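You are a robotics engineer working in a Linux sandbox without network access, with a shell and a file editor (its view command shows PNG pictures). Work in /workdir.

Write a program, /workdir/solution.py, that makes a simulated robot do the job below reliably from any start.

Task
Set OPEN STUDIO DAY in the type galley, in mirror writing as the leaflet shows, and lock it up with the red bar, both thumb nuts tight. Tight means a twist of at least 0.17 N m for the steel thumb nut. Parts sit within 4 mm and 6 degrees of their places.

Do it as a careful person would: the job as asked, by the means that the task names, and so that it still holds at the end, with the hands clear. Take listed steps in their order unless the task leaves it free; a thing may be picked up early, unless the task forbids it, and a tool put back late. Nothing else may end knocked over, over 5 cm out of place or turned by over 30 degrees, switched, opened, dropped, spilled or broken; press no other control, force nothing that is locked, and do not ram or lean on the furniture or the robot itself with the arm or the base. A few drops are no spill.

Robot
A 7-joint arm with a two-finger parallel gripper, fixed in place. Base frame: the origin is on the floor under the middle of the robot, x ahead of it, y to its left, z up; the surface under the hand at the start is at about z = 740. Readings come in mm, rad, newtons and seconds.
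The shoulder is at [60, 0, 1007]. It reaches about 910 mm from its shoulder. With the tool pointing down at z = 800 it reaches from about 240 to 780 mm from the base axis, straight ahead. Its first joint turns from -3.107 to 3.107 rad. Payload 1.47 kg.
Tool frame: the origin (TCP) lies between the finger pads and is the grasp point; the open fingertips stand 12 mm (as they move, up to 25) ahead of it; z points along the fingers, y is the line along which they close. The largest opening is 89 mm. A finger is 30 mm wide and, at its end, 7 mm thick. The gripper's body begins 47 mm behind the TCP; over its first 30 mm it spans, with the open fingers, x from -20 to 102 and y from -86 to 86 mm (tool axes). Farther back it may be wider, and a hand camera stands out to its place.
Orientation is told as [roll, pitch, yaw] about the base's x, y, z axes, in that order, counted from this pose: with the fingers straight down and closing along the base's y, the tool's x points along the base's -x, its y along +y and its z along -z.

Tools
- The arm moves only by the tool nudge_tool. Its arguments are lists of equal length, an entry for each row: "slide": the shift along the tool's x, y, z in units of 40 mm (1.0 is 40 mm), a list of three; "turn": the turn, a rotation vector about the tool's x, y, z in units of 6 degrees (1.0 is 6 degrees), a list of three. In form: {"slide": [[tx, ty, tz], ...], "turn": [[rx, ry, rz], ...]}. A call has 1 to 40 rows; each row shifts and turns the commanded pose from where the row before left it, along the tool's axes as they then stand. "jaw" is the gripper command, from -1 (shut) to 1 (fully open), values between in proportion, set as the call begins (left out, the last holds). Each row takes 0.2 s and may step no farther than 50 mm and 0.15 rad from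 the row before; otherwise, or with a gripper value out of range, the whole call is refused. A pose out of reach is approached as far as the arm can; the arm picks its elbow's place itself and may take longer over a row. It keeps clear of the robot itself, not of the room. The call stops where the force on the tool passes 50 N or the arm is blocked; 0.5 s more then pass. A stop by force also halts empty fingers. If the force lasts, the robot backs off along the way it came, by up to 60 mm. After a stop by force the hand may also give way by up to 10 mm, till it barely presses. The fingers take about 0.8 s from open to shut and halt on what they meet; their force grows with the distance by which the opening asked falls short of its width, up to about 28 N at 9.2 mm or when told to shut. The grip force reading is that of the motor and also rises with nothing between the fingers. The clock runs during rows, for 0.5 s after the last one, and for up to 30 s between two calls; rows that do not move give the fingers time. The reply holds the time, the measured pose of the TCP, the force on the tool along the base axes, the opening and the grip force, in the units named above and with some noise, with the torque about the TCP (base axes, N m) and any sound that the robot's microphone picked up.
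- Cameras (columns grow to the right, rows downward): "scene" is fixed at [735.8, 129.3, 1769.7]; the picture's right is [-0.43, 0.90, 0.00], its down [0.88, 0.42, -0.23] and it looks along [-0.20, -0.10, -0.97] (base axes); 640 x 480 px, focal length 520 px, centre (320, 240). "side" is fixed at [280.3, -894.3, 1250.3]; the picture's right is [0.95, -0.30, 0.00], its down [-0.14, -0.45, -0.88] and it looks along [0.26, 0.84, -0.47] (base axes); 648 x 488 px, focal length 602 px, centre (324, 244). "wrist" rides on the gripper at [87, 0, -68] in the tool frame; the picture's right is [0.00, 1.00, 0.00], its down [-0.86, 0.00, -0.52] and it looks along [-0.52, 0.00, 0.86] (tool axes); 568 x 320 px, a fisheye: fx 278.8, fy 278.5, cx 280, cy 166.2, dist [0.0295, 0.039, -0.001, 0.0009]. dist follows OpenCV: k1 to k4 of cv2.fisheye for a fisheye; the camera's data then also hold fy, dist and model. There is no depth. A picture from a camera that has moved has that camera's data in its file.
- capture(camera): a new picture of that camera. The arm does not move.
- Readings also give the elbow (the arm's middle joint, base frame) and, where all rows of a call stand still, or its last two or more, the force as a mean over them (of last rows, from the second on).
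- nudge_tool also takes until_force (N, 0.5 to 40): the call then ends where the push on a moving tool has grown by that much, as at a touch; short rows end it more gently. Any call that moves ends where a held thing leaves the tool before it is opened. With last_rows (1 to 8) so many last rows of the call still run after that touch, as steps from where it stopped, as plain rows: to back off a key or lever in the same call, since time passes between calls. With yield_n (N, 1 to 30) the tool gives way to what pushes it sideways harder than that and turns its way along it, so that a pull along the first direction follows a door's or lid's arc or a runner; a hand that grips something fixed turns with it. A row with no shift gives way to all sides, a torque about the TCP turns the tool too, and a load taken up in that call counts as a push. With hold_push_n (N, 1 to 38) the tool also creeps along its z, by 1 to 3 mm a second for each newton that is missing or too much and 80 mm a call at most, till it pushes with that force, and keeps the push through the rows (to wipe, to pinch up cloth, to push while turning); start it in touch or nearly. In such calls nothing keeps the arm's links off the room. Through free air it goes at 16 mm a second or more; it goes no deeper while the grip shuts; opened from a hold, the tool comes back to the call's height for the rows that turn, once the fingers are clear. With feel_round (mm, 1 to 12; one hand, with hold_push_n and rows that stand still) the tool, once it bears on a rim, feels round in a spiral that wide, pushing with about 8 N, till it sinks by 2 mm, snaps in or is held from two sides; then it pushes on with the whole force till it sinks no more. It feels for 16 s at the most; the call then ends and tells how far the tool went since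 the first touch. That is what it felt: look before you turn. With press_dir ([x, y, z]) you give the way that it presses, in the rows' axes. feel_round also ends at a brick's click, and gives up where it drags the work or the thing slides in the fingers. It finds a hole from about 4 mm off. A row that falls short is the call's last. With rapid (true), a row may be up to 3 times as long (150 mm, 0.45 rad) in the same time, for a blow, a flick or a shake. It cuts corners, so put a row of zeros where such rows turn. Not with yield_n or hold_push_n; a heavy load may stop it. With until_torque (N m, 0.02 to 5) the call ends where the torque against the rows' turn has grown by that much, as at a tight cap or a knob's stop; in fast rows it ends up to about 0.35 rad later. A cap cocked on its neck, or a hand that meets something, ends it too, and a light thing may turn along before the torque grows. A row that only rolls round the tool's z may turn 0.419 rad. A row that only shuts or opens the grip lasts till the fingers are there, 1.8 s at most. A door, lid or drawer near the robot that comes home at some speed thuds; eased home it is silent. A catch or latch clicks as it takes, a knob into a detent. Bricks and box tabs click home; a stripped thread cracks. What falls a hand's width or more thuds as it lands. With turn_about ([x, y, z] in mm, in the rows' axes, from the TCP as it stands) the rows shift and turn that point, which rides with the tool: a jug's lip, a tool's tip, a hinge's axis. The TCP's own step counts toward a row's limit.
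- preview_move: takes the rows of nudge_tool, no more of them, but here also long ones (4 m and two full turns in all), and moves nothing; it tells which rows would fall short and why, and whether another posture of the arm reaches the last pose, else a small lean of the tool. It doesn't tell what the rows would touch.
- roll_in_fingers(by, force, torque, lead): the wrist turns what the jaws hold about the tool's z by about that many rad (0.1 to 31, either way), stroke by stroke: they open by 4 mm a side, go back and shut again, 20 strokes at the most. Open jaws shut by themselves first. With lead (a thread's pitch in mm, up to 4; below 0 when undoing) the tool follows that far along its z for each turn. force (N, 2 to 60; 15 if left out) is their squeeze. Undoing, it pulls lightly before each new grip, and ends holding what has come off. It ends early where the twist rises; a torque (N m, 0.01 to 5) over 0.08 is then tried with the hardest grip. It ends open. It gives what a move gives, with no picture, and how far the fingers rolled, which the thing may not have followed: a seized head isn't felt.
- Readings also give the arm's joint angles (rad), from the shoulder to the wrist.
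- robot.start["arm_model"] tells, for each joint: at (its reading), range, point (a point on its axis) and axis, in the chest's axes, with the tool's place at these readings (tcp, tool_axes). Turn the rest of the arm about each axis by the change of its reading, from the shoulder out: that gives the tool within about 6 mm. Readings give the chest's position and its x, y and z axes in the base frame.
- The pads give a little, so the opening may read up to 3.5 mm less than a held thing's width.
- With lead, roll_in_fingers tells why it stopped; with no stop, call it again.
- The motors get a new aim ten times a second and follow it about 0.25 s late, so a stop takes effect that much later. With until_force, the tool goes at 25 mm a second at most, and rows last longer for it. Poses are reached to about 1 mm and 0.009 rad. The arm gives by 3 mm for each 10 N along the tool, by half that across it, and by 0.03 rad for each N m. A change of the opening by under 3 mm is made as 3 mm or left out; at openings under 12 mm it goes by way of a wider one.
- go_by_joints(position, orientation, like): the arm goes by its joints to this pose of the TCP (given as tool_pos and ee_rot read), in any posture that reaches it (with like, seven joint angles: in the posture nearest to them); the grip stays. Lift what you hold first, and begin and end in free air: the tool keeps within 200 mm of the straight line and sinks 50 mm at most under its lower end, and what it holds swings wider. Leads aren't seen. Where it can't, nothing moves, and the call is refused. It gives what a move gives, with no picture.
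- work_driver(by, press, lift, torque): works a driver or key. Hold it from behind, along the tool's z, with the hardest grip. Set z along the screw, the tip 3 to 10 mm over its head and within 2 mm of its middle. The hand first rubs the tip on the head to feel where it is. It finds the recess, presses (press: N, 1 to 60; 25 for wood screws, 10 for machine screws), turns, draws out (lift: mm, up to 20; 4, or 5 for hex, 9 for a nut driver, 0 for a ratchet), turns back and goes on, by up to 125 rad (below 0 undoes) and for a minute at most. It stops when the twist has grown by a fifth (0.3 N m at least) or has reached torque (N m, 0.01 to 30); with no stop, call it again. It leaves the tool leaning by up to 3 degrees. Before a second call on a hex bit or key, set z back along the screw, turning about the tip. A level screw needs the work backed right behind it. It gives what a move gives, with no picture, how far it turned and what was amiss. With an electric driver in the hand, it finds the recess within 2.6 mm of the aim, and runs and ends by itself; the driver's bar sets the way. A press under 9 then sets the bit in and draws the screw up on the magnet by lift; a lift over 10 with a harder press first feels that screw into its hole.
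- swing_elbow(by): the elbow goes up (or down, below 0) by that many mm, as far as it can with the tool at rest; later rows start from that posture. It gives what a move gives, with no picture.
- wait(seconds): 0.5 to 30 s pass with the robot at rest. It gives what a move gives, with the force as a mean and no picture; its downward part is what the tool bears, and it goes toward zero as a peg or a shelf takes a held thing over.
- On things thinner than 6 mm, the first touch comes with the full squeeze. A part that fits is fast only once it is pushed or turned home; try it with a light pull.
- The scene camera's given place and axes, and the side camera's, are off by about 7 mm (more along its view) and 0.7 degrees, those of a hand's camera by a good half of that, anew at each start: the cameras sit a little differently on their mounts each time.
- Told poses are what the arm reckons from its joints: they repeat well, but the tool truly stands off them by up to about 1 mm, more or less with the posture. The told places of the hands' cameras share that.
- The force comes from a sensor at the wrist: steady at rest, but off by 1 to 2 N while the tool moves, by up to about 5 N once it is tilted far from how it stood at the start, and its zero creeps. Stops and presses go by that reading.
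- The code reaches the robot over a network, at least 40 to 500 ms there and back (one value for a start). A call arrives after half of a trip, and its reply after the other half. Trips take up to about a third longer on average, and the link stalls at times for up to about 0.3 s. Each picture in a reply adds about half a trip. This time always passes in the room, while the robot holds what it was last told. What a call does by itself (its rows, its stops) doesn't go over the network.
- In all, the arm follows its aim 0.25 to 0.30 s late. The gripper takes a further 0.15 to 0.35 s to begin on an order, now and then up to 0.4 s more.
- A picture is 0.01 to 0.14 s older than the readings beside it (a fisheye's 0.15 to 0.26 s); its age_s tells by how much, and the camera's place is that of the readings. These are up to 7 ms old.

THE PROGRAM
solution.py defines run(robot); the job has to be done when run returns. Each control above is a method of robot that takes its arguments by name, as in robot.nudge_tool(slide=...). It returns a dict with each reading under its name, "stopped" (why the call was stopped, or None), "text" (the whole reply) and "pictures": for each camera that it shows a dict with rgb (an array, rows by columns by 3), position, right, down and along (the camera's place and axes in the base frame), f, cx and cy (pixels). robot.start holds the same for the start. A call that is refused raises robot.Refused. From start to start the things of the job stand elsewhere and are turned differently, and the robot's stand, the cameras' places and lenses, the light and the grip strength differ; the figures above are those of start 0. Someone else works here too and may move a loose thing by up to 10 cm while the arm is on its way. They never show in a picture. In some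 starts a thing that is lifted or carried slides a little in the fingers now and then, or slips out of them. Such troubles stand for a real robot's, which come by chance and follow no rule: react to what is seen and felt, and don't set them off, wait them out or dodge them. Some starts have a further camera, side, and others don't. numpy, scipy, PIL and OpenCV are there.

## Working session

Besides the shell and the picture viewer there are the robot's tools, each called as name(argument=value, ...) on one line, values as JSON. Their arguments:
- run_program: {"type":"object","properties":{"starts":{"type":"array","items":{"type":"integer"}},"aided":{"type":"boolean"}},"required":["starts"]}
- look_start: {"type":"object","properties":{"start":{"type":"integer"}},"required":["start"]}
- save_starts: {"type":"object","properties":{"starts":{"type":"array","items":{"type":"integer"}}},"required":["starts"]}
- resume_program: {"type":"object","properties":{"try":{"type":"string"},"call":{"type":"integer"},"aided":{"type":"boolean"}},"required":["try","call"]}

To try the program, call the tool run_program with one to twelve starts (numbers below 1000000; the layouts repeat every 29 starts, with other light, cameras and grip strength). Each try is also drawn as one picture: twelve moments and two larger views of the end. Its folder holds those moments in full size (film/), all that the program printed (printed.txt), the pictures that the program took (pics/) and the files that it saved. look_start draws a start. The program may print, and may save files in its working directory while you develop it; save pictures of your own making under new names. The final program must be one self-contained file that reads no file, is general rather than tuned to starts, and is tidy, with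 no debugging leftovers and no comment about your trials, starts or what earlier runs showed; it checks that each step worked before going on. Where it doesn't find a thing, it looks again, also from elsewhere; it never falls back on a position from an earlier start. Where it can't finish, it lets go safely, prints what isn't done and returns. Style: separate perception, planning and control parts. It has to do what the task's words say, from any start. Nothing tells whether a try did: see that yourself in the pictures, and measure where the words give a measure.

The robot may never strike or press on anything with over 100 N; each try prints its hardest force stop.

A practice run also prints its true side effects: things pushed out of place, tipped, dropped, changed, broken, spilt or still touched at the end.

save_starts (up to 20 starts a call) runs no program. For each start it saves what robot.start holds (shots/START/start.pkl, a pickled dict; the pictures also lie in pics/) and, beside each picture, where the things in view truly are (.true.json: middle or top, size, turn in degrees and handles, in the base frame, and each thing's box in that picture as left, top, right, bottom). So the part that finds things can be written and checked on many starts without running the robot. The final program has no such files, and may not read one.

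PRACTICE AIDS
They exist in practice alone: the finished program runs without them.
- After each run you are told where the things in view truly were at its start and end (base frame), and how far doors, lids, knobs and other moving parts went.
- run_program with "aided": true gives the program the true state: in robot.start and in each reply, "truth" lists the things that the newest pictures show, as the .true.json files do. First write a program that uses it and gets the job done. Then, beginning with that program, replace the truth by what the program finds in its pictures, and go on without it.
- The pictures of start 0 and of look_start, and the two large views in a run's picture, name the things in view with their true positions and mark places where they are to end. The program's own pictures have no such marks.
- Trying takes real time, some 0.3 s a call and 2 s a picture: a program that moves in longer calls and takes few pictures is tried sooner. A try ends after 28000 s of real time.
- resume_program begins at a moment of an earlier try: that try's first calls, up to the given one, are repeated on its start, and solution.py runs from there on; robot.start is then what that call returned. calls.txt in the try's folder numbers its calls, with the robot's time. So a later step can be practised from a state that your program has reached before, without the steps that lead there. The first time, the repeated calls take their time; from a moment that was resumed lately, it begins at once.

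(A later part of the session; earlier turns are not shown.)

```bash
cd /workdir && cat src/54_hand.py src/56_job.py x/dbg.py
```

```text
# =============================================================================
# Control: handling the parts
# =============================================================================

STANDOFF, HOVER = 42.0, 29.0
TOUCH, SIDE_PUSH, PUSH = 3.0, 2.7, 3.5
NUT_TORQUE, LEAST_NUT_TORQUE, NUT_LEAD, NUT_TURNING = 0.26, 0.21, 1.0, 50.0


class Hand:
    """Takes, carries, sets and pushes parts, and checks each step by sight and touch."""

    def __init__(self, arm, scout):
        self.arm, self.scout, self.bench, self.planner = arm, scout, scout.bench, scout.planner
        self.part = self.grip = None
        self.turned = collections.defaultdict(float)

    # ---- taking and carrying

    def take(self, part, grip):
        arm, planner = self.arm, self.planner
        opening = grip.width + 2 * (planner.taking_spread(part, grip) or TAKING_SPREAD)
        self.scout.fly(part.pose @ grip.hold @ Pose(None, -STANDOFF * Z), opening)
        expected = part.pose
        if not self.bench.confirm(part, [self.scout.look()]):
            self._lose(part, f"the {part.name} is not where it was")
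        if length(part.pose.p - expected.p) > 5 or planner.taking_spread(part, grip) is None:
            raise Setback(f"the {part.name} has shifted")
        goal = part.pose @ grip.hold
        arm.move(goal @ Pose(None, -(STANDOFF - 12) * Z), step=8)
        if not arm.feel(goal, TOUCH + 1, step=3):
            self._withdraw()
            self._lose(part, "the fingers met something on the way down")
        hold = part.pose.inverse() @ arm.pose
        arm.set_opening(0)
        log("gripped", part.name, arm.opening, grip.width, arm.force, hold.p)
        if abs(arm.opening - grip.width + 0.5) > 2.6:
            arm.set_opening(max(opening, arm.opening + 5))
            self._withdraw()
            self._lose(part, f"the fingers did not close on the {part.name} as they should")
        self.part, self.grip = part, Grip(self._centred(hold, grip.hold), arm.opening)
        self._track()

    @staticmethod
    def _centred(hold, planned):
        """The hold once the closing fingers have squared the part and drawn it to their middle."""
        R = rotation_between(hold.R[:, 1], planned.R[:, 1]) @ hold.R
        return Pose(R, hold.p - R[:, 1] * (hold.p @ R[:, 1]))

    def _withdraw(self):
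        self.arm.move(self.arm.aim @ Pose(None, -STANDOFF * Z), step=10, rest=1)

    def _lose(self, part, why):
        """Forgets a part, so that it is searched for anew."""
        self.part = None
        self.bench.parts.remove(part)
        raise Setback(why, part.pose.p)

    def _track(self):
        """Moves the model of the held part with the tool, or gives it up if it has left the fingers."""
        self.part.pose = self.arm.pose @ self.grip.hold.inverse()
        if self.arm.opening < self.grip.width - 3 or "left the tool" in (self.arm.reply["stopped"] or ""):
            self._lose(self.part, f"the {self.part.name} slipped out")

    def carry(self, goal):
        """Takes the held part to a pose."""
        rig = [*bare_hand(self.grip.width), Body(self.part.shape, self.grip.hold.inverse())]
        route = self.planner.route(self.arm.aim, goal @ self.grip.hold, rig, [self.part])
        for pose in route:
            self._move(pose, step=12 if length((pose.p - self.arm.aim.p)[:2]) < 1 else 30, rest=pose is route[-1])

    def _move(self, pose, **options):
        try:
            self.arm.move(pose, **options)
        finally:
            self._track()

    def _feel(self, shift, force=TOUCH, step=2.0):
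        """Shifts the held part unless it touches something. True if it went all the way."""
        free = self.arm.feel(self.arm.aim.shifted(shift), force, step)
        self._track()
        return free

    def look_in_hand(self):
        """Measures how the part now sits in the fingers. Gives the view, or None if it shows no such part."""
        view = self.scout.look()
        pose = self.bench.held_pose(self.part, view)
        if pose is None:
            return None
        self.part.pose, self.grip.hold = pose, pose.inverse() @ view.tool
        return view

    def release(self, spread):
        self.arm.set_opening(self.grip.width + 2 * spread + 0.6)
        self.part = None
        self._withdraw()

    # ---- laying a part down

    def lay_down(self, goal):
        """Lays the held part down on the bench, and finds it again there."""
        above = goal.shifted(Z * 12)
        self.carry(above)
        rig = bare_hand(self.grip.width, 5)
        if self.look_in_hand() and clearance(rig, [goal @ self.grip.hold], self.planner.obstacles([self.part]))[0] > 0:
            self._move(above @ self.grip.hold, step=10)
        self._put(20)

    def let_go(self):
        """Frees the hand of what it holds, on a free place if there is one."""
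        plan = self.planner.laying(self.part, [self.grip], self.planner.free_spots(self.part), 2)
        if plan:
            self.lay_down(plan.goal)
        else:
            self._put(120)

    def _put(self, reach):
        part = self.part
        self._feel(-Z * reach)
        self.release(5)
        self.bench.parts.remove(part)
        self.scout.search(part.pose.p)

    # ---- setting a part in the galley

    def _over(self, turn, place, height):
        """The held part's pose with its foot at a height over a place in the galley."""
        return self.bench.galley.pose @ Pose(turn, np.r_[place[:2], height + self.part.shape.high[2]])

    def _height(self):
        """How high the held part's foot is over the galley's bed."""
        return self.bench.galley.pose.local(self.part.pose.p)[2] - self.part.shape.high[2]

    def _sight(self, slot, turn):
        """Looks afresh at the held part and the galley under it. Gives the landing place and the gap beside it."""
        name, view = self.part.name, self.look_in_hand()
        if not view:
            raise Setback(f"the {name} does not sit in the fingers as it should")
        if self.bench.track_galley([view]) is False:
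            raise Setback("the galley has been moved", self.bench.galley.pose.p)
        room = self.planner.setting_room(self.part, slot, turn, [self.grip])[0]
        log("room", room)
        if room < -0.3:
            raise Setback(f"the {name} has slid too far in the fingers")
        return self.planner.landing(slot)

    def _descend(self, turn, place, start, end, exact=False):
        """Lowers the held part over a place from one height to another. True if it touched nothing."""
        tool = self._over(turn, place, start) @ self.grip.hold
        if not exact:
            self._move(tool, step=8)
        elif not self.arm.settle(tool, self.grip.hold.local(self.part.shape.corners), TOUCH):
            self._track()
            return False
        return self._feel(Z * (end - start), step=1.5 if exact else 2.0)

    def _rise(self, height):
        self._move(self.arm.aim.shifted(Z * (height - self._height())), step=8, rest=1)

    def _pack(self, reach):
        """Pushes the held part sideways against what stands to its right."""
        right = self.bench.galley.pose.R[:, 0]
        self._feel(right * reach, SIDE_PUSH, step=0.6)
        log("packed", self.bench.galley.pose.local(self.part.pose.p), self.arm.force, self.arm.reply["stopped"])
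        self._move(self.arm.aim.shifted(right * ((self.arm.pose.p - self.arm.aim.p) @ right - 0.8)))

    def _seat(self, part, slot, place, turn):
        part.slot, part.flat, part.pose = slot, True, self.bench.galley.pose @ Pose(turn, place)

    def set_type(self, slot, turn):
        """Sets a letter, quad or reglet a little short of its line, close against what stands to its right."""
        part, bench = self.part, self.bench
        self.carry(self._over(turn, self.planner.landing(slot)[0], HOVER))
        for attempt in range(6):
            place, gap = self._sight(slot, turn)
            if slot.shape is REGLET:
                aside = 0.9 * (-1) ** attempt * ((attempt + 1) // 2)
                self._descend(turn, place + X * aside, WALL_HEIGHT + 2.5, -3, exact=True)
            else:
                aside = SIDE_GAP + 0.7 * attempt
                if self._descend(turn, place + X * (gap - aside), HOVER, WALL_HEIGHT + 3 if slot.ends_line else 2):
                    self._pack(aside + 1.5 + 2 * max(0, 1.2 - gap))
                    self._feel(-Z * (self._height() + 3), step=1.5)
            log("down", part.name, self._height(), bench.galley.pose.local(part.pose.p) - place, gap, self.arm.reply["stopped"])
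            if self._height() < 3:
                break
            self._rise(HOVER)
        else:
            raise Setback(f"the {part.name} does not go down into the galley")
        place[:2] = bench.galley.pose.local(part.pose.p)[:2]
        self.release(RELEASE_SPREAD)
        self._seat(part, slot, place, turn)
        view = self.scout.look()
        bench.track_galley([view])
        self.scout.check_set_parts([view], [other for other in bench.set_parts if other.slot.line == slot.line])
        log("set", part.name, *(self.bench.offset(part) if part.slot and part in self.bench.parts else ["LOST"]))

    def set_bar(self, slot, turn):
        """Threads the bar over both studs, and lets it slide down them."""
        part = self.part
        self.carry(self._over(turn, slot.place, HOVER))
        for aside in [np.zeros(3), *ring(4) * 0.8, *ring(6) * 1.5]:
            self._sight(slot, turn)
            self._descend(turn, slot.place + aside, STUD_HEIGHT + 2.5, BAR_DROP, exact=True)
            log("thread", self._height(), self.bench.galley.pose.local(self.part.pose.p) - slot.place, self.arm.reply["stopped"])
            if self._height() < BAR_DROP + 2:
                break
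            self._rise(HOVER)
        else:
            raise Setback("the red bar does not go over the studs")
        self.release(RELEASE_SPREAD)
        self._seat(part, slot, slot.place, turn)

    def set_nut(self, slot):
        """Sets the held nut on its stud and gives it a first turn."""
        part, (yaw, stroke) = self.part, self.planner.free_arc(slot)
        self.carry(self._over(self._upright(yaw), slot.place, HOVER))
        self._sight(slot, self._upright(yaw))
        turn = self._upright(yaw)
        if length(self.grip.hold.inverse().p[:2]) > 2.2 or angle_between(self.grip.hold.R[:, 2], -Z) > 0.12:
            raise Setback("the nut sits askew in the fingers")
        self._descend(turn, slot.place, STUD_HEIGHT + 3, STUD_HEIGHT - 4, exact=True)
        log("nut down", self._height(), self.bench.galley.pose.local(self.part.pose.p) - slot.place, self.grip.hold.p, self.arm.reply["stopped"])
        self.part = None
        self._seat(part, slot, slot.place + Z * (STUD_HEIGHT - BAR.size[2]), turn)
        self.turned[slot] = self.arm.roll(stroke, force=15, torque=NUT_TORQUE, lead=NUT_LEAD)

    def _upright(self, yaw):
        """The held nut's axes in the galley's frame when it stands upright and the tool has a yaw."""
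        turn = self.bench.galley.pose.R.T @ tool_axes(yaw) @ self.grip.hold.R.T
        return rotation_between(turn[:, 2], Z) @ turn

    def tighten(self, nut):
        """Turns a nut down its stud, stroke by stroke, until the wrist feels the twist asked for."""
        arm, bench, slot = self.arm, self.bench, nut.slot
        (yaw, stroke), thread = self.planner.free_arc(slot), STUD_HEIGHT - BAR.size[2]

        def grip():
            rise = max(0, thread - self.turned[slot] * NUT_LEAD / math.tau)
            nut.pose = Pose(nut.pose.R, bench.galley.pose(slot.place + Z * rise))
            return Pose(tool_axes(yaw), nut.pose.p + Z * (NUT.high[2] - NUT_GRIP_DEPTH + 0.8 + fingertip(2 * NUT_RADIUS)))

        self.scout.fly(grip().shifted(Z * 30), 2 * NUT_RADIUS + 13)
        view = self.scout.look()
        if bench.track_galley([view]) is False or not bench.confirm(nut, [view]) or length(bench.offset(nut)[0][:2]) > 3:
            self.turned[slot] = 0.0
            self._lose(nut, "the nut is not on its stud")
        if not arm.feel(grip(), TOUCH + 1, step=3):
            self._withdraw()
            raise Setback("the fingers met something on the way down", nut.pose.p)
        for _ in range(math.ceil(NUT_TURNING / stroke)):
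            torque = NUT_TORQUE if self.turned[slot] < NUT_TURNING else LEAST_NUT_TORQUE
            self.turned[slot] += arm.roll(stroke, force=15, torque=torque, lead=NUT_LEAD)
            log("rolled", self.turned[slot], arm.reply["strokes"], arm.reply["stopped"], self.bench.galley.pose.local(arm.pose.p), arm.joints[6], arm.opening)
            if arm.reply["stopped"]:
                nut.home = "torque asked for" in arm.reply["stopped"]
                break
            arm.spin(-((yaw - yaw_and_lean(arm.aim.R)[0] + 1) % math.tau - 1))
            arm.move(grip(), rest=1)
        grip()
        self._withdraw()

    # ---- strokes with the fingers' sides

    def _begin(self, stroke):
        start = stroke.poses[0]
        self.scout.fly(start.shifted(Z * 28), stroke.opening)
        if not self.arm.feel(start, TOUCH + 1, step=3):
            self._withdraw()
            raise Setback("the fingers met something on the way down", start.p)

    def close_up(self, part):
        """Pushes a set part, and the line behind it, up to the head. Gives by how much it fell short."""
        arm, bench, stroke = self.arm, self.bench, self.planner.closing_stroke(part)
        if not stroke:
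            raise Setback("there is no room for the fingers", part.pose.p)
        self._begin(stroke)
        end, way = stroke.poses[-1], bench.galley.pose.R[:, 1]
        if (end.p - arm.aim.p) @ way < 7 or arm.feel(end.shifted(-6 * way), PUSH):
            arm.feel(end, PUSH, step=0.6)
        short = max(0, (end.p - arm.pose.p) @ way - OVERTRAVEL)
        log("pushed", part.name, (end.p - arm.pose.p) @ way - OVERTRAVEL, arm.force, arm.reply["stopped"])
        arm.move(arm.aim.shifted(-4 * way), step=4)
        for other in bench.set_parts:
            if other is part or other.slot.line < part.slot.line:
                other.pose = other.pose.shifted(way * max(0, -bench.offset(other)[0][1] - short))
        return short

    def tip_over(self, part, stroke):
        """Rolls a long part onto its foot with the fingertips."""
        self._begin(stroke)
        self.arm.follow(stroke.poses[1:], until_force=5)
        self._withdraw()
        self.bench.parts.remove(part)
        self.scout.search(part.pose.p)


# =============================================================================
# Control: the job
# =============================================================================

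MOST_STEPS_PER_SLOT, MOST_SURVEYS, MOST_SEARCHES = 24, 3, 3
PLACE_TOLERANCE, ANGLE_TOLERANCE = 4.0, math.radians(6)


class Job:
    """Fills the slots in the leaflet's order, always going by what is seen now."""

    def __init__(self, robot):
        self.robot, self.arm, self.bench = robot, Arm(robot), Bench()
        self.scout = Scout(robot, self.arm, self.bench)
        self.planner, self.hand = self.scout.planner, Hand(self.arm, self.scout)
        self.pushes, self.searches, self.setback = collections.Counter(), collections.Counter(), None

    def run(self):
        try:
            if any(self.attempt(self.scout.survey) for _ in range(MOST_SURVEYS)):
                self.work()
        finally:
            self.stand_clear()
            self.report()

    def attempt(self, step, *arguments):
        """Takes a step. False if it met a setback, which is then kept for the recovery."""
        self.setback = None
        try:
            step(*arguments)
        except (Setback, self.robot.Refused) as trouble:
            print(f"Setback: {trouble}.")
            self.setback = trouble
        return self.setback is None

    def open_slots(self):
        """The slots that are empty or, for the nuts, not yet tight."""
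        done = [part.slot for part in self.bench.set_parts if part.home or part.shape is not NUT]
        return [slot for slot in SLOTS if slot not in done]

    def work(self):
        steps, checked = collections.Counter(), False
        while self.setback or self.open_slots() or not checked:
            slot = next(iter(self.open_slots()), None)
            steps[slot] += 1
            if steps[slot] > MOST_STEPS_PER_SLOT or self.searches[slot] > MOST_SEARCHES:
                return
            if self.setback:
                self.attempt(self.recover, getattr(self.setback, "place", None))
            elif slot:
                self.attempt(self.advance, slot)
            else:
                checked = self.attempt(self.scout.check_forme, 2) and not self.open_slots()

    def recover(self, place):
        if self.hand.part:
            self.hand.let_go()
        if place is not None:
            self.scout.search(place)

    def advance(self, slot):
        """Takes one step toward filling a slot."""
        bench = self.bench
        strays = bench.strays()
        if not strays and slot.shape is not REGLET and self.slack_parts(slot):
            return self.close_up(self.slack_parts(slot))
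        if slot not in bench.empty_slots:
            return self.hand.tighten(next(part for part in bench.parts if part.slot is slot))
        loose = [part for part in bench.parts if part.shape is slot.shape and not part.slot]
        if not loose and not strays:
            self.searches[slot] += 1
            return self.scout.search(bench.galley.pose.p)
        part = max(loose or strays, key=lambda part: (part in strays, bench.frame.local(part.pose.p)[1]))
        first = next((stray for stray in strays if stray is not part), part)
        first = self.planner.burden(first) or first
        if first.doubtful:
            return self.scout.inspect(first)
        plan = self.planner.setting(part, slot) if first is part and part in loose else None
        log("== slot", SLOTS.index(slot), first.name, first.pose.p, plan and plan.cost)
        if plan:
            self.set(plan, slot)
        else:
            self.rearrange(first)

    def set(self, plan, slot):
        turn = self.bench.galley.pose.R.T @ plan.goal.R
        self.hand.take(plan.part, plan.grip)
        if slot.shape is NUT:
            self.hand.set_nut(slot)
        elif slot.shape is BAR:
            self.hand.set_bar(slot, turn)
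            self.scout.check_forme(2)
            plan.part.home = plan.part.slot is slot
        else:
            self.hand.set_type(slot, turn)

    def rearrange(self, part):
        """Rights a part, or brings it to a free place, or else clears a neighbour away from it."""
        planner, wrong = self.planner, wrongness(part.shape, upper_face(part.pose.R))
        log("== rearrange", part.name, part.pose.p, wrong, part.flat)
        if wrong and part.flat and part.shape in (REGLET, BAR) and part not in self.bench.strays():
            stroke = planner.tipping_stroke(part)
            if stroke:
                return self.hand.tip_over(part, stroke)
        plans = itertools.chain((planner.relaying(part, righting) for righting in ([1, 0] if wrong else [0])),
                                (planner.relaying(other, 0) for other in planner.neighbours(part)))
        plan = next(filter(None, plans), None)
        if plan is None:
            self.bench.parts.remove(part)
            raise Setback(f"found no grip on the {part.name}", part.pose.p)
        self.hand.take(plan.part, plan.grip)
        self.hand.lay_down(plan.goal)

    def slack_parts(self, slot):
        """The parts of the line before a slot that have yet to be pushed up to the head."""
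        return [part for part in self.bench.set_parts
                if part.slot.line == slot.line - 1 < len(FORME) and not part.home and not self.bench.is_enclosed(part)]

    def close_up(self, parts):
        """Pushes parts home; one that stops at the same place time and again is as far as it goes."""
        for part in parts:
            short = self.hand.close_up(part)
            part.home = short < 1.8 + 0.5 * self.pushes[part.slot]
            self.pushes[part.slot] += 1
        self.scout.check_forme()

    def stand_clear(self):
        if self.hand.part:
            self.attempt(self.hand.let_go)
        self.attempt(self.arm.move, self.arm.aim.shifted(Z * np.clip(self.bench.table + 200 - self.arm.aim.p[2], 0, 120)))

    def report(self):
        faults = [f"the {slot.shape.name} of line {slot.line + 1} is not set" for slot in self.bench.empty_slots]
        for part in self.bench.set_parts:
            shift, angle = self.bench.offset(part)
            if length(shift) > PLACE_TOLERANCE or angle > ANGLE_TOLERANCE:
                faults.append(f"the {part.name} of line {part.slot.line + 1} is {length(shift):.0f} mm off its place")
            if part.shape is NUT and not part.home:
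                faults.append("a thumb nut is not tight")
        print("Not done: " + "; ".join(faults) + "." if faults else "The forme is set and locked up.")


def run(robot):
    Job(robot).run()




# ---- development only
import pickle, time, traceback
np.set_printoptions(precision=2,suppress=True,linewidth=220)
def _f(x):
    if isinstance(x,(float,np.floating)): return f'{x:.3f}' if abs(x)<0.2 else f'{x:.2f}'
    if isinstance(x,np.ndarray): return '['+' '.join(_f(float(v)) for v in x.ravel())+']'
    if isinstance(x,(tuple,list)): return '('+' '.join(_f(v) for v in x)+')'
    return 'TOUCH' if 'force on the tool changed' in str(x) else str(x)[:70]
_L=open('log.txt','w'); _C=open('moves.txt','w'); _S=dict(n=0,job=None,calls=0,t=time.time())
def log(*a):
    j=_S['job']; _L.write(f"{_S['calls']} {j.arm.reply['clock'] if j else 0:.0f} "+' '.join(_f(x) for x in a)+'\n'); _L.flush()
_print=print
def print(*a): _print(*a); log('PRINT',*a)
class _Robot:
    def __init__(s,r): s.r=r; s.start=r.start; s.Refused=r.Refused; s.last=None
    def __getattr__(s,n):
        def f(**k):
            _S['calls']+=1
            try: o=getattr(s.r,n)(**k)
            except s.Refused as e: _S['calls']-=1; log('REFUSED',n,str(e)[:70],str(e)[70:140]); raise
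            if n=='capture': s.last=o
            else:
                j=_S['job']; g=j and j.bench.galley
                _C.write(f"{_S['calls']} {o['clock']:.0f} R{time.time()-_S['t']:.0f} {n[:5]} {_f(np.array(o['tool_pos']))} g{_f(g.pose.local(o['tool_pos'])) if g else ''} r{_f(np.array(o['ee_rot']))} f{_f(np.array(o['force']))} t{_f(np.array(o['wrist_torque']))} w{o['gripper_width']} j{_f(np.array(o['joint angles']))} n{len(k.get('slide',[]))} {[q for q in o if q.startswith('stopped in')] or ''}\n"); _C.flush()
            if o.get('stopped') and 'force on the tool changed' not in o['stopped']: log('STOP',n,o['stopped'][:70],o['stopped'][70:140],o['stopped'][140:])
            for key in o:
                if key not in _KEYS and not key.startswith(('joints allow','stopped in row')): log('KEY',key,o[key])
            return o
        return f
_KEYS={'stopped','clock','tool_pos','ee_rot','force','mean force','wrist_torque','gripper_width','grip_force','joint angles','elbow','chest position','chest axes','fingers rolled','strokes','text','pictures','truth','taken'}
def _state():
    j=_S['job']; B=j.bench; t=lambda b:(b.name,b.pose.R,b.pose.p)
    return dict(parts=[(*t(p),p.flat,SLOTS.index(p.slot) if p.slot else None) for p in B.parts],galley=B.galley and t(B.galley),leaflet=B.leaflet and t(B.leaflet),mats=[t(m) for m in B.mats],
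        table=B.table,frame=B.frame and (B.frame.R,B.frame.p),mount=(j.scout.camera.mount.R,j.scout.camera.mount.p),calls=_S['calls'])
_look=Scout.look
def look(s):
    v=_look(s); o=s.robot.last; _S['n']+=1; pic=dict(o['pictures']['wrist']); pic['rgb']=cv2.imencode('.png',pic['rgb'])[1]
    pickle.dump(dict(pic=pic,tool=(v.tool.R,v.tool.p),opening=v.opening,balance=s.camera.balance,truth=o.get('truth'),state=_state()),open(f"v{_S['n']:03d}.pkl",'wb')); log('view',_S['n']); return v
Scout.look=look
_work=Job.work
def work(s):
    B=s.bench; log('SURVEY table',B.table,'mount',s.scout.camera.mount.p,'missing',dict(B.missing),'real',time.time()-_S['t'])
    _work(s)
    log('END',[(p.name[:2],B.offset(p)[0][:2]) for p in B.set_parts],[p.name for p in B.parts if not p.slot])
Job.work=work
_init=Job.__init__
def init(s,r): _init(s,r); _S['job']=s
Job.__init__=init
_run=run
def run(robot):
    try: _run(_Robot(robot))
    except Exception: log('CRASH'); _L.write(traceback.format_exc()); _L.flush(); _print(traceback.format_exc()[-600:])
    log('DONE real',time.time()-_S['t'],'cpu',time.process_time())
```

run_program(starts=[0,2,5,16,19,20,21,24,26,28], aided=true)

```text
start 0: the program ran to its end; ended at 2228 s after 994 calls; force stops 0; side effects: none; picture: runs/016_start0/film.png
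truly, at the start (base frame, mm): type galley middle [624.0, -93.0, 753.0], turned -87.0 degrees; wood letter o sort middle [532.0, 168.0, 761.0], turned -152.0 degrees; wood letter p sort middle [720.0, 186.0, 761.0], turned 125.0 degrees; wood letter e sort middle [662.0, 75.0, 761.0], turned -60.0 degrees; wood letter n sort middle [570.0, 106.0, 761.0], turned -66.0 degrees; narrow spacing quad middle [463.0, -169.0, 748.0], turned -86.0 degrees; wood reglet middle [451.0, 163.0, 757.0], turned -90.0 degrees; wood letter s sort middle [537.0, 296.0, 761.0], turned 113.0 degrees; wood letter t sort middle [475.0, 36.0, 756.0], turned 108.0 degrees; wood letter u sort middle [604.0, 159.0, 761.0], turned -92.0 degrees; wood letter d sort middle [680.0, 295.0, 761.0], turned -86.0 degrees; wood letter i sort middle [712.0, -425.0, 761.0], turned -6.0 degrees; wood letter o sort middle [731.0, -261.0, 761.0], turned -61.0 degrees; wood reglet middle [545.0, -335.0, 757.0], turned -90.0 degrees; wood letter d sort middle [703.0, -363.0, 761.0], turned -88.0 degrees; wood letter a sort middle [604.0, 227.0, 761.0], turned -93.0 degrees
truly, at the end (base frame, mm): type galley middle [624.0, -93.0, 753.0], turned -87.0 degrees; wood letter o sort middle [689.0, -154.0, 758.0], turned 93.0 degrees; wood letter p sort middle [688.0, -125.0, 758.0], turned -87.0 degrees; wood letter e sort middle [686.0, -99.0, 758.0], turned -87.0 degrees; wood letter n sort middle [685.0, -71.0, 758.0], turned -87.0 degrees; narrow spacing quad middle [683.0, -32.0, 754.0], turned -87.0 degrees; wood reglet middle [660.0, -91.0, 754.0], turned -87.0 degrees; wood letter s sort middle [637.0, -159.0, 758.0], turned 93.0 degrees; wood letter t sort middle [635.0, -132.0, 758.0], turned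 -87.0 degrees; wood letter u sort middle [634.0, -105.0, 758.0], turned -87.0 degrees; wood letter d sort middle [632.0, -75.0, 758.0], turned -87.0 degrees; wood letter i sort middle [631.0, -53.0, 758.0], turned -87.0 degrees; wood letter o sort middle [630.0, -30.0, 758.0], turned -87.0 degrees; wood reglet middle [607.0, -94.0, 754.0], turned -87.0 degrees; wood letter d sort middle [584.0, -161.0, 758.0], turned -87.0 degrees; wood letter a sort middle [582.0, -129.0, 758.0], turned -87.0 degrees
Setback: the E slipped out.
Setback: the T slipped out.
Setback: the O slipped out.
Setback: the red bar has slid too far in the fingers.
Setback: the nut slipped out.
Setback: the nut slipped out.
Not done: the nut of line 7 is not set.

start 2: the program ran to its end; ended at 624 s after 342 calls; force stops 0; side effects: none; picture: runs/016_start2/film.png
truly, at the start (base frame, mm): type galley middle [488.0, 209.0, 753.0], turned 46.0 degrees; wood letter o sort middle [371.0, 372.0, 761.0], turned 87.0 degrees; wood letter p sort middle [148.0, 417.0, 761.0], turned -101.0 degrees; wood letter e sort middle [462.0, 450.0, 761.0], turned 22.0 degrees; wood letter n sort middle [302.0, 394.0, 761.0], turned 121.0 degrees; narrow spacing quad middle [672.0, 132.0, 757.0], turned -42.0 degrees; wood reglet middle [252.0, 301.0, 757.0], turned -72.0 degrees; wood letter s sort middle [240.0, 506.0, 761.0], turned 45.0 degrees; wood letter t sort middle [404.0, 584.0, 757.0], turned -167.0 degrees; wood letter u sort middle [407.0, 474.0, 761.0], turned -29.0 degrees; wood letter d sort middle [333.0, 548.0, 761.0], turned 68.0 degrees; wood letter i sort middle [869.0, 178.0, 752.0], turned -104.0 degrees; wood letter o sort middle [695.0, 207.0,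 761.0], turned -39.0 degrees; wood reglet middle [675.0, 11.0, 757.0], turned -42.0 degrees; wood letter d sort middle [745.0, 168.0, 761.0], turned 48.0 degrees; wood letter a sort middle [303.0, 617.0, 761.0], turned -101.0 degrees
truly, at the end (base frame, mm): type galley middle [488.0, 209.0, 753.0], turned 46.0 degrees; wood letter o sort middle [487.0, 298.0, 758.0], turned 46.0 degrees; wood letter p sort middle [466.0, 277.0, 758.0], turned 46.0 degrees; wood letter e sort middle [449.0, 258.0, 758.0], turned 46.0 degrees; wood letter n sort middle [429.0, 238.0, 758.0], turned 46.0 degrees; narrow spacing quad middle [403.0, 210.0, 754.0], turned 46.0 degrees; wood reglet middle [462.0, 234.0, 754.0], turned -134.0 degrees; wood letter s sort middle [536.0, 254.0, 758.0], turned 46.0 degrees; wood letter t sort middle [518.0, 235.0, 758.0], turned 46.0 degrees; wood letter u sort middle [499.0, 215.0, 758.0], turned 46.0 degrees; wood letter d sort middle [479.0, 193.0, 758.0], turned 46.0 degrees; wood letter i sort middle [869.0, 178.0, 752.0], turned -104.0 degrees; wood letter o sort middle [695.0, 207.0, 761.0], turned -39.0 degrees; wood reglet middle [675.0, 11.0, 757.0], turned -42.0 degrees; wood letter d sort middle [745.0, 168.0, 761.0], turned 48.0 degrees; wood letter a sort middle [303.0, 617.0, 761.0], turned -101.0 degrees
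Setback: found no grip on the I.
Setback: found no grip on the I.
Setback: found no grip on the I.
Setback: found no grip on the I.
Setback: found no grip on the I.
Setback: found no grip on the I.
Setback: found no grip on the I.
Setback: found no grip on the I.
Setback: found no grip on the I.
Not done: the I of line 3 is not set; the O of line 3 is not set; the reglet of line 4 is not set; the D of line 5 is not set; the A of line 5 is not set; the Y of line 5 is not set; the wide quad of line 5 is not set; the red bar of line 6 is not set; the nut of line 7 is not set; the nut of line 7 is not set; the S of line 3 is 14 mm off its place; the T of line 3 is 14 mm off its place; the U of line 3 is 14 mm off its place; the D of line 3 is 14 mm off its place.

start 5: the program ran to its end; ended at 160 s after 112 calls; force stops 0; side effects: none; picture: runs/016_start5/film.png
truly, at the start (base frame, mm): type galley middle [566.0, 65.0, 753.0], turned 92.0 degrees; wood letter o sort middle [586.0, 248.0, 761.0], turned -4.0 degrees; wood letter p sort middle [745.0, 379.0, 761.0], turned -95.0 degrees; wood letter e sort middle [598.0, 302.0, 761.0], turned -93.0 degrees; wood letter n sort middle [743.0, 223.0, 761.0], turned 33.0 degrees; narrow spacing quad middle [676.0, -89.0, 757.0], turned 179.0 degrees; wood reglet middle [514.0, 326.0, 757.0], turned -93.0 degrees; wood letter s sort middle [676.0, 469.0, 761.0], turned 15.0 degrees; wood letter t sort middle [679.0, 255.0, 761.0], turned 100.0 degrees; wood letter u sort middle [666.0, 315.0, 761.0], turned -95.0 degrees; wood letter d sort middle [778.0, 470.0, 761.0], turned 44.0 degrees; wood letter i sort middle [826.0, -282.0, 752.0], turned 136.0 degrees; wood letter o sort middle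 [769.0, -115.0, 761.0], turned -130.0 degrees; wood reglet middle [593.0, -184.0, 757.0], turned -90.0 degrees; wood letter d sort middle [742.0, -191.0, 761.0], turned -87.0 degrees; wood letter a sort middle [598.0, 406.0, 761.0], turned 173.0 degrees
truly, at the end (base frame, mm): type galley middle [566.0, 65.0, 753.0], turned 92.0 degrees; wood letter o sort middle [586.0, 248.0, 761.0], turned -4.0 degrees; wood letter p sort middle [745.0, 379.0, 761.0], turned -95.0 degrees; wood letter e sort middle [598.0, 302.0, 761.0], turned -93.0 degrees; wood letter n sort middle [743.0, 223.0, 761.0], turned 33.0 degrees; narrow spacing quad middle [676.0, -89.0, 757.0], turned 179.0 degrees; wood reglet middle [514.0, 326.0, 757.0], turned -93.0 degrees; wood letter s sort middle [676.0, 469.0, 761.0], turned 15.0 degrees; wood letter t sort middle [679.0, 255.0, 761.0], turned 100.0 degrees; wood letter u sort middle [666.0, 315.0, 761.0], turned -95.0 degrees; wood letter d sort middle [778.0, 470.0, 761.0], turned 44.0 degrees; wood letter i sort middle [826.0, -282.0, 752.0], turned 136.0 degrees; wood letter o sort middle [769.0, -115.0, 761.0], turned -130.0 degrees; wood reglet middle [593.0, -184.0, 757.0], turned -90.0 degrees; wood letter d sort middle [742.0, -191.0, 761.0], turned -87.0 degrees; wood letter a sort middle [598.0, 406.0, 761.0], turned 173.0 degrees
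Setback: the galley is not to be seen.
Setback: the galley is not to be seen.
Setback: the galley is not to be seen.
Not done: the O of line 1 is not set; the P of line 1 is not set; the E of line 1 is not set; the N of line 1 is not set; the narrow quad of line 1 is not set; the reglet of line 2 is not set; the S of line 3 is not set; the T of line 3 is not set; the U of line 3 is not set; the D of line 3 is not set; the I of line 3 is not set; the O of line 3 is not set; the reglet of line 4 is not set; the D of line 5 is not set; the A of line 5 is not set; the Y of line 5 is not set; the wide quad of line 5 is not set; the red bar of line 6 is not set; the nut of line 7 is not set; the nut of line 7 is not set.

start 16: the program ran to its end; ended at 1143 s after 385 calls; force stops 0; side effects: none; picture: runs/016_start16/film.png
truly, at the start (base frame, mm): type galley middle [626.0, -105.0, 753.0], turned -90.0 degrees; wood letter o sort middle [653.0, 101.0, 761.0], turned 28.0 degrees; wood letter p sort middle [658.0, 264.0, 761.0], turned -7.0 degrees; wood letter e sort middle [489.0, 174.0, 761.0], turned -11.0 degrees; wood letter n sort middle [524.0, 66.0, 761.0], turned -117.0 degrees; narrow spacing quad middle [615.0, -281.0, 757.0], turned -87.0 degrees; wood reglet middle [436.0, 65.0, 757.0], turned 114.0 degrees; wood letter s sort middle [534.0, 289.0, 761.0], turned 69.0 degrees; wood letter t sort middle [587.0, 89.0, 761.0], turned 64.0 degrees; wood letter u sort middle [607.0, 159.0, 761.0], turned -92.0 degrees; wood letter d sort middle [735.0, 284.0, 758.0], turned -135.0 degrees; wood letter i sort middle [751.0, -472.0, 747.0], turned -73.0 degrees; wood letter o sort middle [700.0, -343.0, 761.0], turned -179.0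 degrees; wood reglet middle [517.0, -356.0, 757.0], turned 95.0 degrees; wood letter d sort middle [762.0, -289.0, 752.0], turned 19.0 degrees; wood letter a sort middle [443.0, 317.0, 761.0], turned 89.0 degrees
truly, at the end (base frame, mm): type galley middle [626.0, -105.0, 753.0], turned -90.0 degrees; wood letter o sort middle [657.0, 92.0, 761.0], turned 29.0 degrees; wood letter p sort middle [658.0, 264.0, 761.0], turned -7.0 degrees; wood letter e sort middle [489.0, 174.0, 761.0], turned -11.0 degrees; wood letter n sort middle [524.0, 66.0, 761.0], turned -117.0 degrees; narrow spacing quad middle [615.0, -281.0, 757.0], turned -87.0 degrees; wood reglet middle [436.0, 65.0, 757.0], turned 114.0 degrees; wood letter s sort middle [534.0, 289.0, 761.0], turned 69.0 degrees; wood letter t sort middle [587.0, 89.0, 761.0], turned 64.0 degrees; wood letter u sort middle [607.0, 159.0, 761.0], turned -92.0 degrees; wood letter d sort middle [735.0, 284.0, 758.0], turned -135.0 degrees; wood letter i sort middle [751.0, -472.0, 747.0], turned -73.0 degrees; wood letter o sort middle [700.0, -343.0, 761.0], turned -179.0 degrees; wood reglet middle [517.0, -356.0, 757.0], turned 95.0 degrees; wood letter d sort middle [762.0, -289.0, 752.0], turned 19.0 degrees; wood letter a sort middle [443.0, 317.0, 761.0], turned 89.0 degrees
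Setback: the O has shifted.
Setback: the fingers did not close on the O as they should.
Setback: the O has shifted.
Setback: the fingers did not close on the O as they should.
Setback: the O has shifted.
Setback: the fingers did not close on the O as they should.
Setback: the O has shifted.
Setback: the fingers did not close on the O as they should.
Setback: the O has shifted.
Setback: the fingers did not close on the O as they should.
Setback: the O is not where it was.
Setback: the O has shifted.
Not done: the O of line 1 is not set; the P of line 1 is not set; the E of line 1 is not set; the N of line 1 is not set; the narrow quad of line 1 is not set; the reglet of line 2 is not set; the S of line 3 is not set; the T of line 3 is not set; the U of line 3 is not set; the D of line 3 is not set; the I of line 3 is not set; the O of line 3 is not set; the reglet of line 4 is not set; the D of line 5 is not set; the A of line 5 is not set; the Y of line 5 is not set; the wide quad of line 5 is not set; the red bar of line 6 is not set; the nut of line 7 is not set; the nut of line 7 is not set.

start 19: the program ran to its end; ended at 804 s after 358 calls; force stops 0; side effects: none; picture: runs/016_start19/film.png
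truly, at the start (base frame, mm): type galley middle [517.0, -45.0, 753.0], turned -88.0 degrees; wood letter o sort middle [571.0, 114.0, 761.0], turned -153.0 degrees; wood letter p sort middle [597.0, 258.0, 761.0], turned 167.0 degrees; wood letter e sort middle [547.0, 197.0, 761.0], turned -127.0 degrees; wood letter n sort middle [504.0, 129.0, 761.0], turned -160.0 degrees; narrow spacing quad middle [355.0, -115.0, 748.0], turned 97.0 degrees; wood reglet middle [361.0, 88.0, 746.0], turned 3.0 degrees; wood letter s sort middle [462.0, 326.0, 761.0], turned 106.0 degrees; wood letter t sort middle [637.0, 148.0, 761.0], turned -54.0 degrees; wood letter u sort middle [500.0, 394.0, 756.0], turned 90.0 degrees; wood letter d sort middle [638.0, 352.0, 761.0], turned -23.0 degrees; wood letter i sort middle [756.0, -342.0, 752.0], turned -128.0 degrees; wood letter o sort middle [552.0, -215.0, 761.0], turned -39.0 degrees; wood reglet middle [451.0, -286.0, 757.0], turned -89.0 degrees; wood letter d sort middle [600.0, -291.0, 761.0], turned -86.0 degrees; wood letter a sort middle [343.0, 364.0, 761.0], turned 14.0 degrees
truly, at the end (base frame, mm): type galley middle [517.0, -45.0, 753.0], turned -88.0 degrees; wood letter o sort middle [568.0, -108.0, 758.0], turned -88.0 degrees; wood letter p sort middle [568.0, -79.0, 758.0], turned -88.0 degrees; wood letter e sort middle [566.0, -53.0, 758.0], turned -88.0 degrees; wood letter n sort middle [566.0, -25.0, 758.0], turned -88.0 degrees; narrow spacing quad middle [559.0, 13.0, 754.0], turned 92.0 degrees; wood reglet middle [477.0, 172.0, 755.0], turned 0.0 degrees; wood letter s sort middle [462.0, 326.0, 761.0], turned 106.0 degrees; wood letter t sort middle [637.0, 148.0, 761.0], turned -54.0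 degrees; wood letter u sort middle [500.0, 394.0, 756.0], turned 90.0 degrees; wood letter d sort middle [638.0, 352.0, 761.0], turned -23.0 degrees; wood letter i sort middle [756.0, -342.0, 752.0], turned -128.0 degrees; wood letter o sort middle [552.0, -215.0, 761.0], turned -39.0 degrees; wood reglet middle [451.0, -286.0, 757.0], turned -89.0 degrees; wood letter d sort middle [600.0, -291.0, 761.0], turned -86.0 degrees; wood letter a sort middle [343.0, 364.0, 761.0], turned 14.0 degrees
Not done: the reglet of line 2 is not set; the S of line 3 is not set; the T of line 3 is not set; the U of line 3 is not set; the D of line 3 is not set; the I of line 3 is not set; the O of line 3 is not set; the reglet of line 4 is not set; the D of line 5 is not set; the A of line 5 is not set; the Y of line 5 is not set; the wide quad of line 5 is not set; the red bar of line 6 is not set; the nut of line 7 is not set; the nut of line 7 is not set; the O of line 1 is 13 mm off its place; the P of line 1 is 13 mm off its place; the E of line 1 is 14 mm off its place; the N of line 1 is 13 mm off its place; the narrow quad of line 1 is 19 mm off its place.

start 20: the program ran to its end; ended at 1824 s after 720 calls; force stops 0; side effects: none; picture: runs/016_start20/film.png
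truly, at the start (base frame, mm): type galley middle [535.0, -41.0, 753.0], turned -92.0 degrees; wood letter o sort middle [602.0, 135.0, 761.0], turned 30.0 degrees; wood letter p sort middle [396.0, 373.0, 761.0], turned 2.0 degrees; wood letter e sort middle [489.0, 375.0, 761.0], turned -148.0 degrees; wood letter n sort middle [366.0, 257.0, 758.0], turned -145.0 degrees; narrow spacing quad middle [570.0, -206.0, 757.0], turned 32.0 degrees; wood reglet middle [415.0, 215.0, 757.0], turned -90.0 degrees; wood letter s sort middle [584.0, 368.0, 761.0], turned -41.0 degrees; wood letter t sort middle [498.0, 136.0, 761.0], turned 66.0 degrees; wood letter u sort middle [665.0, 186.0, 761.0], turned -102.0 degrees; wood letter d sort middle [659.0, 326.0, 761.0], turned 66.0 degrees; wood letter i sort middle [714.0, -383.0, 747.0], turned -40.0 degrees; wood letter o sort middle [642.0, -200.0, 761.0], turned -167.0 degrees; wood reglet middle [495.0, -285.0, 757.0], turned -90.0 degrees; wood letter d sort middle [670.0, -312.0, 761.0], turned 111.0 degrees; wood letter a sort middle [568.0, 278.0, 761.0], turned -94.0 degrees
truly, at the end (base frame, mm): type galley middle [535.0, -41.0, 753.0], turned -92.0 degrees; wood letter o sort middle [595.0, -107.0, 758.0], turned 88.0 degrees; wood letter p sort middle [596.0, -77.0, 758.0], turned -92.0 degrees; wood letter e sort middle [597.0, -52.0, 758.0], turned -92.0 degrees; wood letter n sort middle [598.0, -23.0, 758.0], turned 88.0 degrees; narrow spacing quad middle [599.0, 15.0, 754.0], turned 88.0 degrees; wood reglet middle [571.0, -42.0, 754.0], turned -92.0 degrees; wood letter s sort middle [543.0, -107.0, 758.0], turned -92.0 degrees; wood letter t sort middle [543.0, -80.0, 758.0], turned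 -92.0 degrees; wood letter u sort middle [544.0, -53.0, 758.0], turned -92.0 degrees; wood letter d sort middle [545.0, -24.0, 758.0], turned -92.0 degrees; wood letter i sort middle [546.0, -2.0, 758.0], turned -92.0 degrees; wood letter o sort middle [547.0, 22.0, 758.0], turned -92.0 degrees; wood reglet middle [518.0, -39.0, 754.0], turned -92.0 degrees; wood letter d sort middle [490.0, -105.0, 758.0], turned -92.0 degrees; wood letter a sort middle [491.0, -73.0, 758.0], turned -92.0 degrees
Setback: the O has slid too far in the fingers.
Setback: the fingers met something on the way down.
Setback: the red bar has slid too far in the fingers.
Setback: the nut has shifted.
Setback: the nut has shifted.
The forme is set and locked up.

start 21: the program ran to its end; ended at 1340 s after 735 calls; force stops 0; side effects: none; picture: runs/016_start21/film.png
truly, at the start (base frame, mm): type galley middle [557.0, -7.0, 753.0], turned 87.0 degrees; wood letter o sort middle [495.0, 438.0, 761.0], turned 100.0 degrees; wood letter p sort middle [705.0, 340.0, 761.0], turned -92.0 degrees; wood letter e sort middle [576.0, 243.0, 761.0], turned -42.0 degrees; wood letter n sort middle [518.0, 222.0, 761.0], turned -168.0 degrees; narrow spacing quad middle [618.0, -182.0, 757.0], turned -87.0 degrees; wood reglet middle [422.0, 199.0, 754.0], turned 115.0 degrees; wood letter s sort middle [629.0, 407.0, 761.0], turned -95.0 degrees; wood letter t sort middle [575.0, 180.0, 761.0], turned 119.0 degrees; wood letter u sort middle [716.0, 203.0, 761.0], turned -162.0 degrees; wood letter d sort middle [705.0, 408.0, 761.0], turned -85.0 degrees; wood letter i sort middle [704.0, -372.0, 761.0], turned -145.0 degrees; wood letter o sort middle [712.0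, -146.0, 761.0], turned 62.0 degrees; wood reglet middle [545.0, -235.0, 757.0], turned -90.0 degrees; wood letter d sort middle [764.0, -263.0, 755.0], turned -1.0 degrees; wood letter a sort middle [568.0, 423.0, 761.0], turned 77.0 degrees
truly, at the end (base frame, mm): type galley middle [556.0, -7.0, 753.0], turned 87.0 degrees; wood letter o sort middle [496.0, 60.0, 758.0], turned 87.0 degrees; wood letter p sort middle [495.0, 31.0, 758.0], turned 87.0 degrees; wood letter e sort middle [494.0, 5.0, 758.0], turned 87.0 degrees; wood letter n sort middle [493.0, -23.0, 758.0], turned 87.0 degrees; narrow spacing quad middle [491.0, -61.0, 754.0], turned -93.0 degrees; wood reglet middle [520.0, -4.0, 754.0], turned 87.0 degrees; wood letter s sort middle [549.0, 60.0, 758.0], turned -93.0 degrees; wood letter t sort middle [548.0, 33.0, 758.0], turned 87.0 degrees; wood letter u sort middle [547.0, 6.0, 758.0], turned 87.0 degrees; wood letter d sort middle [545.0, -24.0, 758.0], turned 87.0 degrees; wood letter i sort middle [544.0, -46.0, 758.0], turned 87.0 degrees; wood letter o sort middle [543.0, -69.0, 758.0], turned 87.0 degrees; wood reglet middle [573.0, -7.0, 754.0], turned -93.0 degrees; wood letter d sort middle [602.0, 57.0, 758.0], turned 87.0 degrees; wood letter a sort middle [601.0, 25.0, 758.0], turned 87.0 degrees
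Setback: the red bar has slid too far in the fingers.
Setback: the arm stopped short: out of reach.
Setback: the arm stopped short: out of reach.
Setback: the arm stopped short: out of reach.
Setback: the arm stopped short: out of reach.
Setback: the arm stopped short: out of reach.
Setback: the arm stopped short: out of reach.
Setback: the arm stopped short: out of reach.
Setback: the arm stopped short: out of reach.
Setback: the arm stopped short: out of reach.
Setback: the arm stopped short: out of reach.
Setback: the arm stopped short: out of reach.
Setback: the arm stopped short: out of reach.
Setback: the arm stopped short: out of reach.
Not done: the nut of line 7 is not set.

start 24: the program ran to its end; ended at 746 s after 356 calls; force stops 0; side effects: none; picture: runs/016_start24/film.png
truly, at the start (base frame, mm): type galley middle [565.0, -40.0, 753.0], turned -90.0 degrees; wood letter o sort middle [394.0, 181.0, 761.0], turned -6.0 degrees; wood letter p sort middle [576.0, 285.0, 761.0], turned 47.0 degrees; wood letter e sort middle [651.0, 139.0, 761.0], turned 25.0 degrees; wood letter n sort middle [464.0, 167.0, 761.0], turned -30.0 degrees; narrow spacing quad middle [550.0, -221.0, 757.0], turned -101.0 degrees; wood reglet middle [411.0, 88.0, 746.0], turned -179.0 degrees; wood letter s sort middle [594.0, 352.0, 761.0], turned 130.0 degrees; wood letter t sort middle [651.0, 213.0, 761.0], turned 57.0 degrees; wood letter u sort middle [567.0, 165.0, 761.0], turned 153.0 degrees; wood letter d sort middle [675.0, 360.0, 761.0], turned -55.0 degrees; wood letter i sort middle [732.0, -342.0, 752.0], turned -37.0 degrees; wood letter o sort middle [638.0, -254.0, 761.0], turned 158.0 degrees; wood reglet middle [471.0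, -246.0, 757.0], turned -89.0 degrees; wood letter d sort middle [667.0, -313.0, 761.0], turned 3.0 degrees; wood letter a sort middle [460.0, 338.0, 761.0], turned 79.0 degrees
truly, at the end (base frame, mm): type galley middle [565.0, -40.0, 753.0], turned -90.0 degrees; wood letter o sort middle [614.0, -104.0, 758.0], turned -90.0 degrees; wood letter p sort middle [614.0, -75.0, 758.0], turned -90.0 degrees; wood letter e sort middle [614.0, -49.0, 758.0], turned -90.0 degrees; wood letter n sort middle [615.0, -21.0, 758.0], turned -90.0 degrees; narrow spacing quad middle [609.0, 17.0, 754.0], turned -90.0 degrees; wood reglet middle [569.0, 246.0, 755.0], turned -138.0 degrees; wood letter s sort middle [594.0, 352.0, 761.0], turned 130.0 degrees; wood letter t sort middle [651.0, 213.0, 761.0], turned 57.0 degrees; wood letter u sort middle [567.0, 165.0, 761.0], turned 153.0 degrees; wood letter d sort middle [675.0, 360.0, 761.0], turned -55.0 degrees; wood letter i sort middle [732.0, -342.0, 752.0], turned -37.0 degrees; wood letter o sort middle [638.0, -254.0, 761.0], turned 158.0 degrees; wood reglet middle [471.0, -246.0, 757.0], turned -89.0 degrees; wood letter d sort middle [667.0, -313.0, 761.0], turned 3.0 degrees; wood letter a sort middle [460.0, 338.0, 761.0], turned 79.0 degrees
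Not done: the reglet of line 2 is not set; the S of line 3 is not set; the T of line 3 is not set; the U of line 3 is not set; the D of line 3 is not set; the I of line 3 is not set; the O of line 3 is not set; the reglet of line 4 is not set; the D of line 5 is not set; the A of line 5 is not set; the Y of line 5 is not set; the wide quad of line 5 is not set; the red bar of line 6 is not set; the nut of line 7 is not set; the nut of line 7 is not set; the O of line 1 is 14 mm off its place; the P of line 1 is 13 mm off its place; the E of line 1 is 13 mm off its place; the N of line 1 is 13 mm off its place; the narrow quad of line 1 is 18 mm off its place.

start 26: the program ran to its end; ended at 1680 s after 765 calls; force stops 0; side effects: none; picture: runs/016_start26/film.png
truly, at the start (base frame, mm): type galley middle [515.0, 10.0, 753.0], turned -90.0 degrees; wood letter o sort middle [524.0, 200.0, 761.0], turned -86.0 degrees; wood letter p sort middle [626.0, 353.0, 761.0], turned 2.0 degrees; wood letter e sort middle [300.0, 152.0, 752.0], turned 33.0 degrees; wood letter n sort middle [598.0, 181.0, 761.0], turned -60.0 degrees; narrow spacing quad middle [524.0, -167.0, 757.0], turned 84.0 degrees; wood reglet middle [380.0, 174.0, 757.0], turned 98.0 degrees; wood letter s sort middle [445.0, 318.0, 761.0], turned 97.0 degrees; wood letter t sort middle [610.0, 242.0, 761.0], turned -97.0 degrees; wood letter u sort middle [450.0, 183.0, 761.0], turned -99.0 degrees; wood letter d sort middle [584.0, 409.0, 761.0], turned -82.0 degrees; wood letter i sort middle [690.0, -360.0, 752.0], turned -24.0 degrees; wood letter o sort middle [607.0, -123.0, 757.0], turned -91.0 degrees; wood reglet middle [445.0, -235.0, 757.0], turned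 -90.0 degrees; wood letter d sort middle [588.0, -206.0, 761.0], turned -162.0 degrees; wood letter a sort middle [451.0, 378.0, 761.0], turned -74.0 degrees
truly, at the end (base frame, mm): type galley middle [514.0, 10.0, 753.0], turned -90.0 degrees; wood letter o sort middle [577.0, -54.0, 758.0], turned -90.0 degrees; wood letter p sort middle [577.0, -25.0, 758.0], turned -90.0 degrees; wood letter e sort middle [577.0, 1.0, 758.0], turned -90.0 degrees; wood letter n sort middle [577.0, 29.0, 758.0], turned -90.0 degrees; narrow spacing quad middle [577.0, 69.0, 754.0], turned 90.0 degrees; wood reglet middle [550.0, 10.0, 754.0], turned 90.0 degrees; wood letter s sort middle [524.0, -56.0, 758.0], turned 90.0 degrees; wood letter t sort middle [524.0, -30.0, 758.0], turned -90.0 degrees; wood letter u sort middle [524.0, -2.0, 758.0], turned -90.0 degrees; wood letter d sort middle [524.0, 27.0, 758.0], turned -90.0 degrees; wood letter i sort middle [524.0, 49.0, 758.0], turned 90.0 degrees; wood letter o sort middle [524.0, 72.0, 758.0], turned 90.0 degrees; wood reglet middle [498.0, 11.0, 754.0], turned -90.0 degrees; wood letter d sort middle [471.0, -55.0, 758.0], turned -90.0 degrees; wood letter a sort middle [471.0, -23.0, 758.0], turned -90.0 degrees
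Setback: the O slipped out.
Setback: the E slipped out.
Setback: the Y slipped out.
Setback: the red bar has slid too far in the fingers.
Setback: the red bar slipped out.
The forme is set and locked up.

start 28: the program ran to its end; ended at 1953 s after 858 calls; force stops 0; side effects: none; picture: runs/016_start28/film.png
truly, at the start (base frame, mm): type galley middle [521.0, -90.0, 753.0], turned -87.0 degrees; wood letter o sort middle [511.0, 128.0, 761.0], turned 69.0 degrees; wood letter p sort middle [626.0, 319.0, 761.0], turned 22.0 degrees; wood letter e sort middle [589.0, 67.0, 761.0], turned -4.0 degrees; wood letter n sort middle [393.0, 334.0, 761.0], turned 99.0 degrees; narrow spacing quad middle [373.0, -176.0, 748.0], turned 131.0 degrees; wood reglet middle [335.0, 149.0, 757.0], turned -124.0 degrees; wood letter s sort middle [311.0, 324.0, 756.0], turned -179.0 degrees; wood letter t sort middle [457.0, 66.0, 761.0], turned 148.0 degrees; wood letter u sort middle [575.0, 157.0, 761.0], turned -75.0 degrees; wood letter d sort middle [550.0, 294.0, 761.0], turned 107.0 degrees; wood letter i sort middle [594.0, -411.0, 761.0], turned -87.0 degrees; wood letter o sort middle [645.0, -279.0, 758.0], turned -73.0 degrees; wood reglet middle [445.0, -335.0, 757.0], turned -90.0 degrees; wood letter d sort middle [633.0, -342.0, 761.0], turned -87.0 degrees; wood letter a sort middle [518.0, 228.0, 761.0], turned -94.0 degrees
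truly, at the end (base frame, mm): type galley middle [521.0, -90.0, 753.0], turned -87.0 degrees; wood letter o sort middle [586.0, -151.0, 758.0], turned 93.0 degrees; wood letter p sort middle [585.0, -122.0, 758.0], turned -87.0 degrees; wood letter e sort middle [584.0, -96.0, 758.0], turned -87.0 degrees; wood letter n sort middle [582.0, -68.0, 758.0], turned 93.0 degrees; narrow spacing quad middle [581.0, -30.0, 754.0], turned 93.0 degrees; wood reglet middle [557.0, -88.0, 754.0], turned -87.0 degrees; wood letter s sort middle [534.0, -156.0, 758.0], turned 93.0 degrees; wood letter t sort middle [533.0, -129.0, 758.0], turned -87.0 degrees; wood letter u sort middle [531.0, -102.0, 758.0], turned -87.0 degrees; wood letter d sort middle [530.0, -72.0, 758.0], turned -87.0 degrees; wood letter i sort middle [529.0, -50.0, 758.0], turned -87.0 degrees; wood letter o sort middle [528.0, -27.0, 758.0], turned -87.0 degrees; wood reglet middle [504.0, -90.0, 754.0], turned -87.0 degrees; wood letter d sort middle [481.0, -157.0, 758.0], turned -87.0 degrees; wood letter a sort middle [480.0, -125.0, 758.0], turned -87.0 degrees
Setback: the U is not where it was.
Not done: the nut of line 7 is not set.
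```

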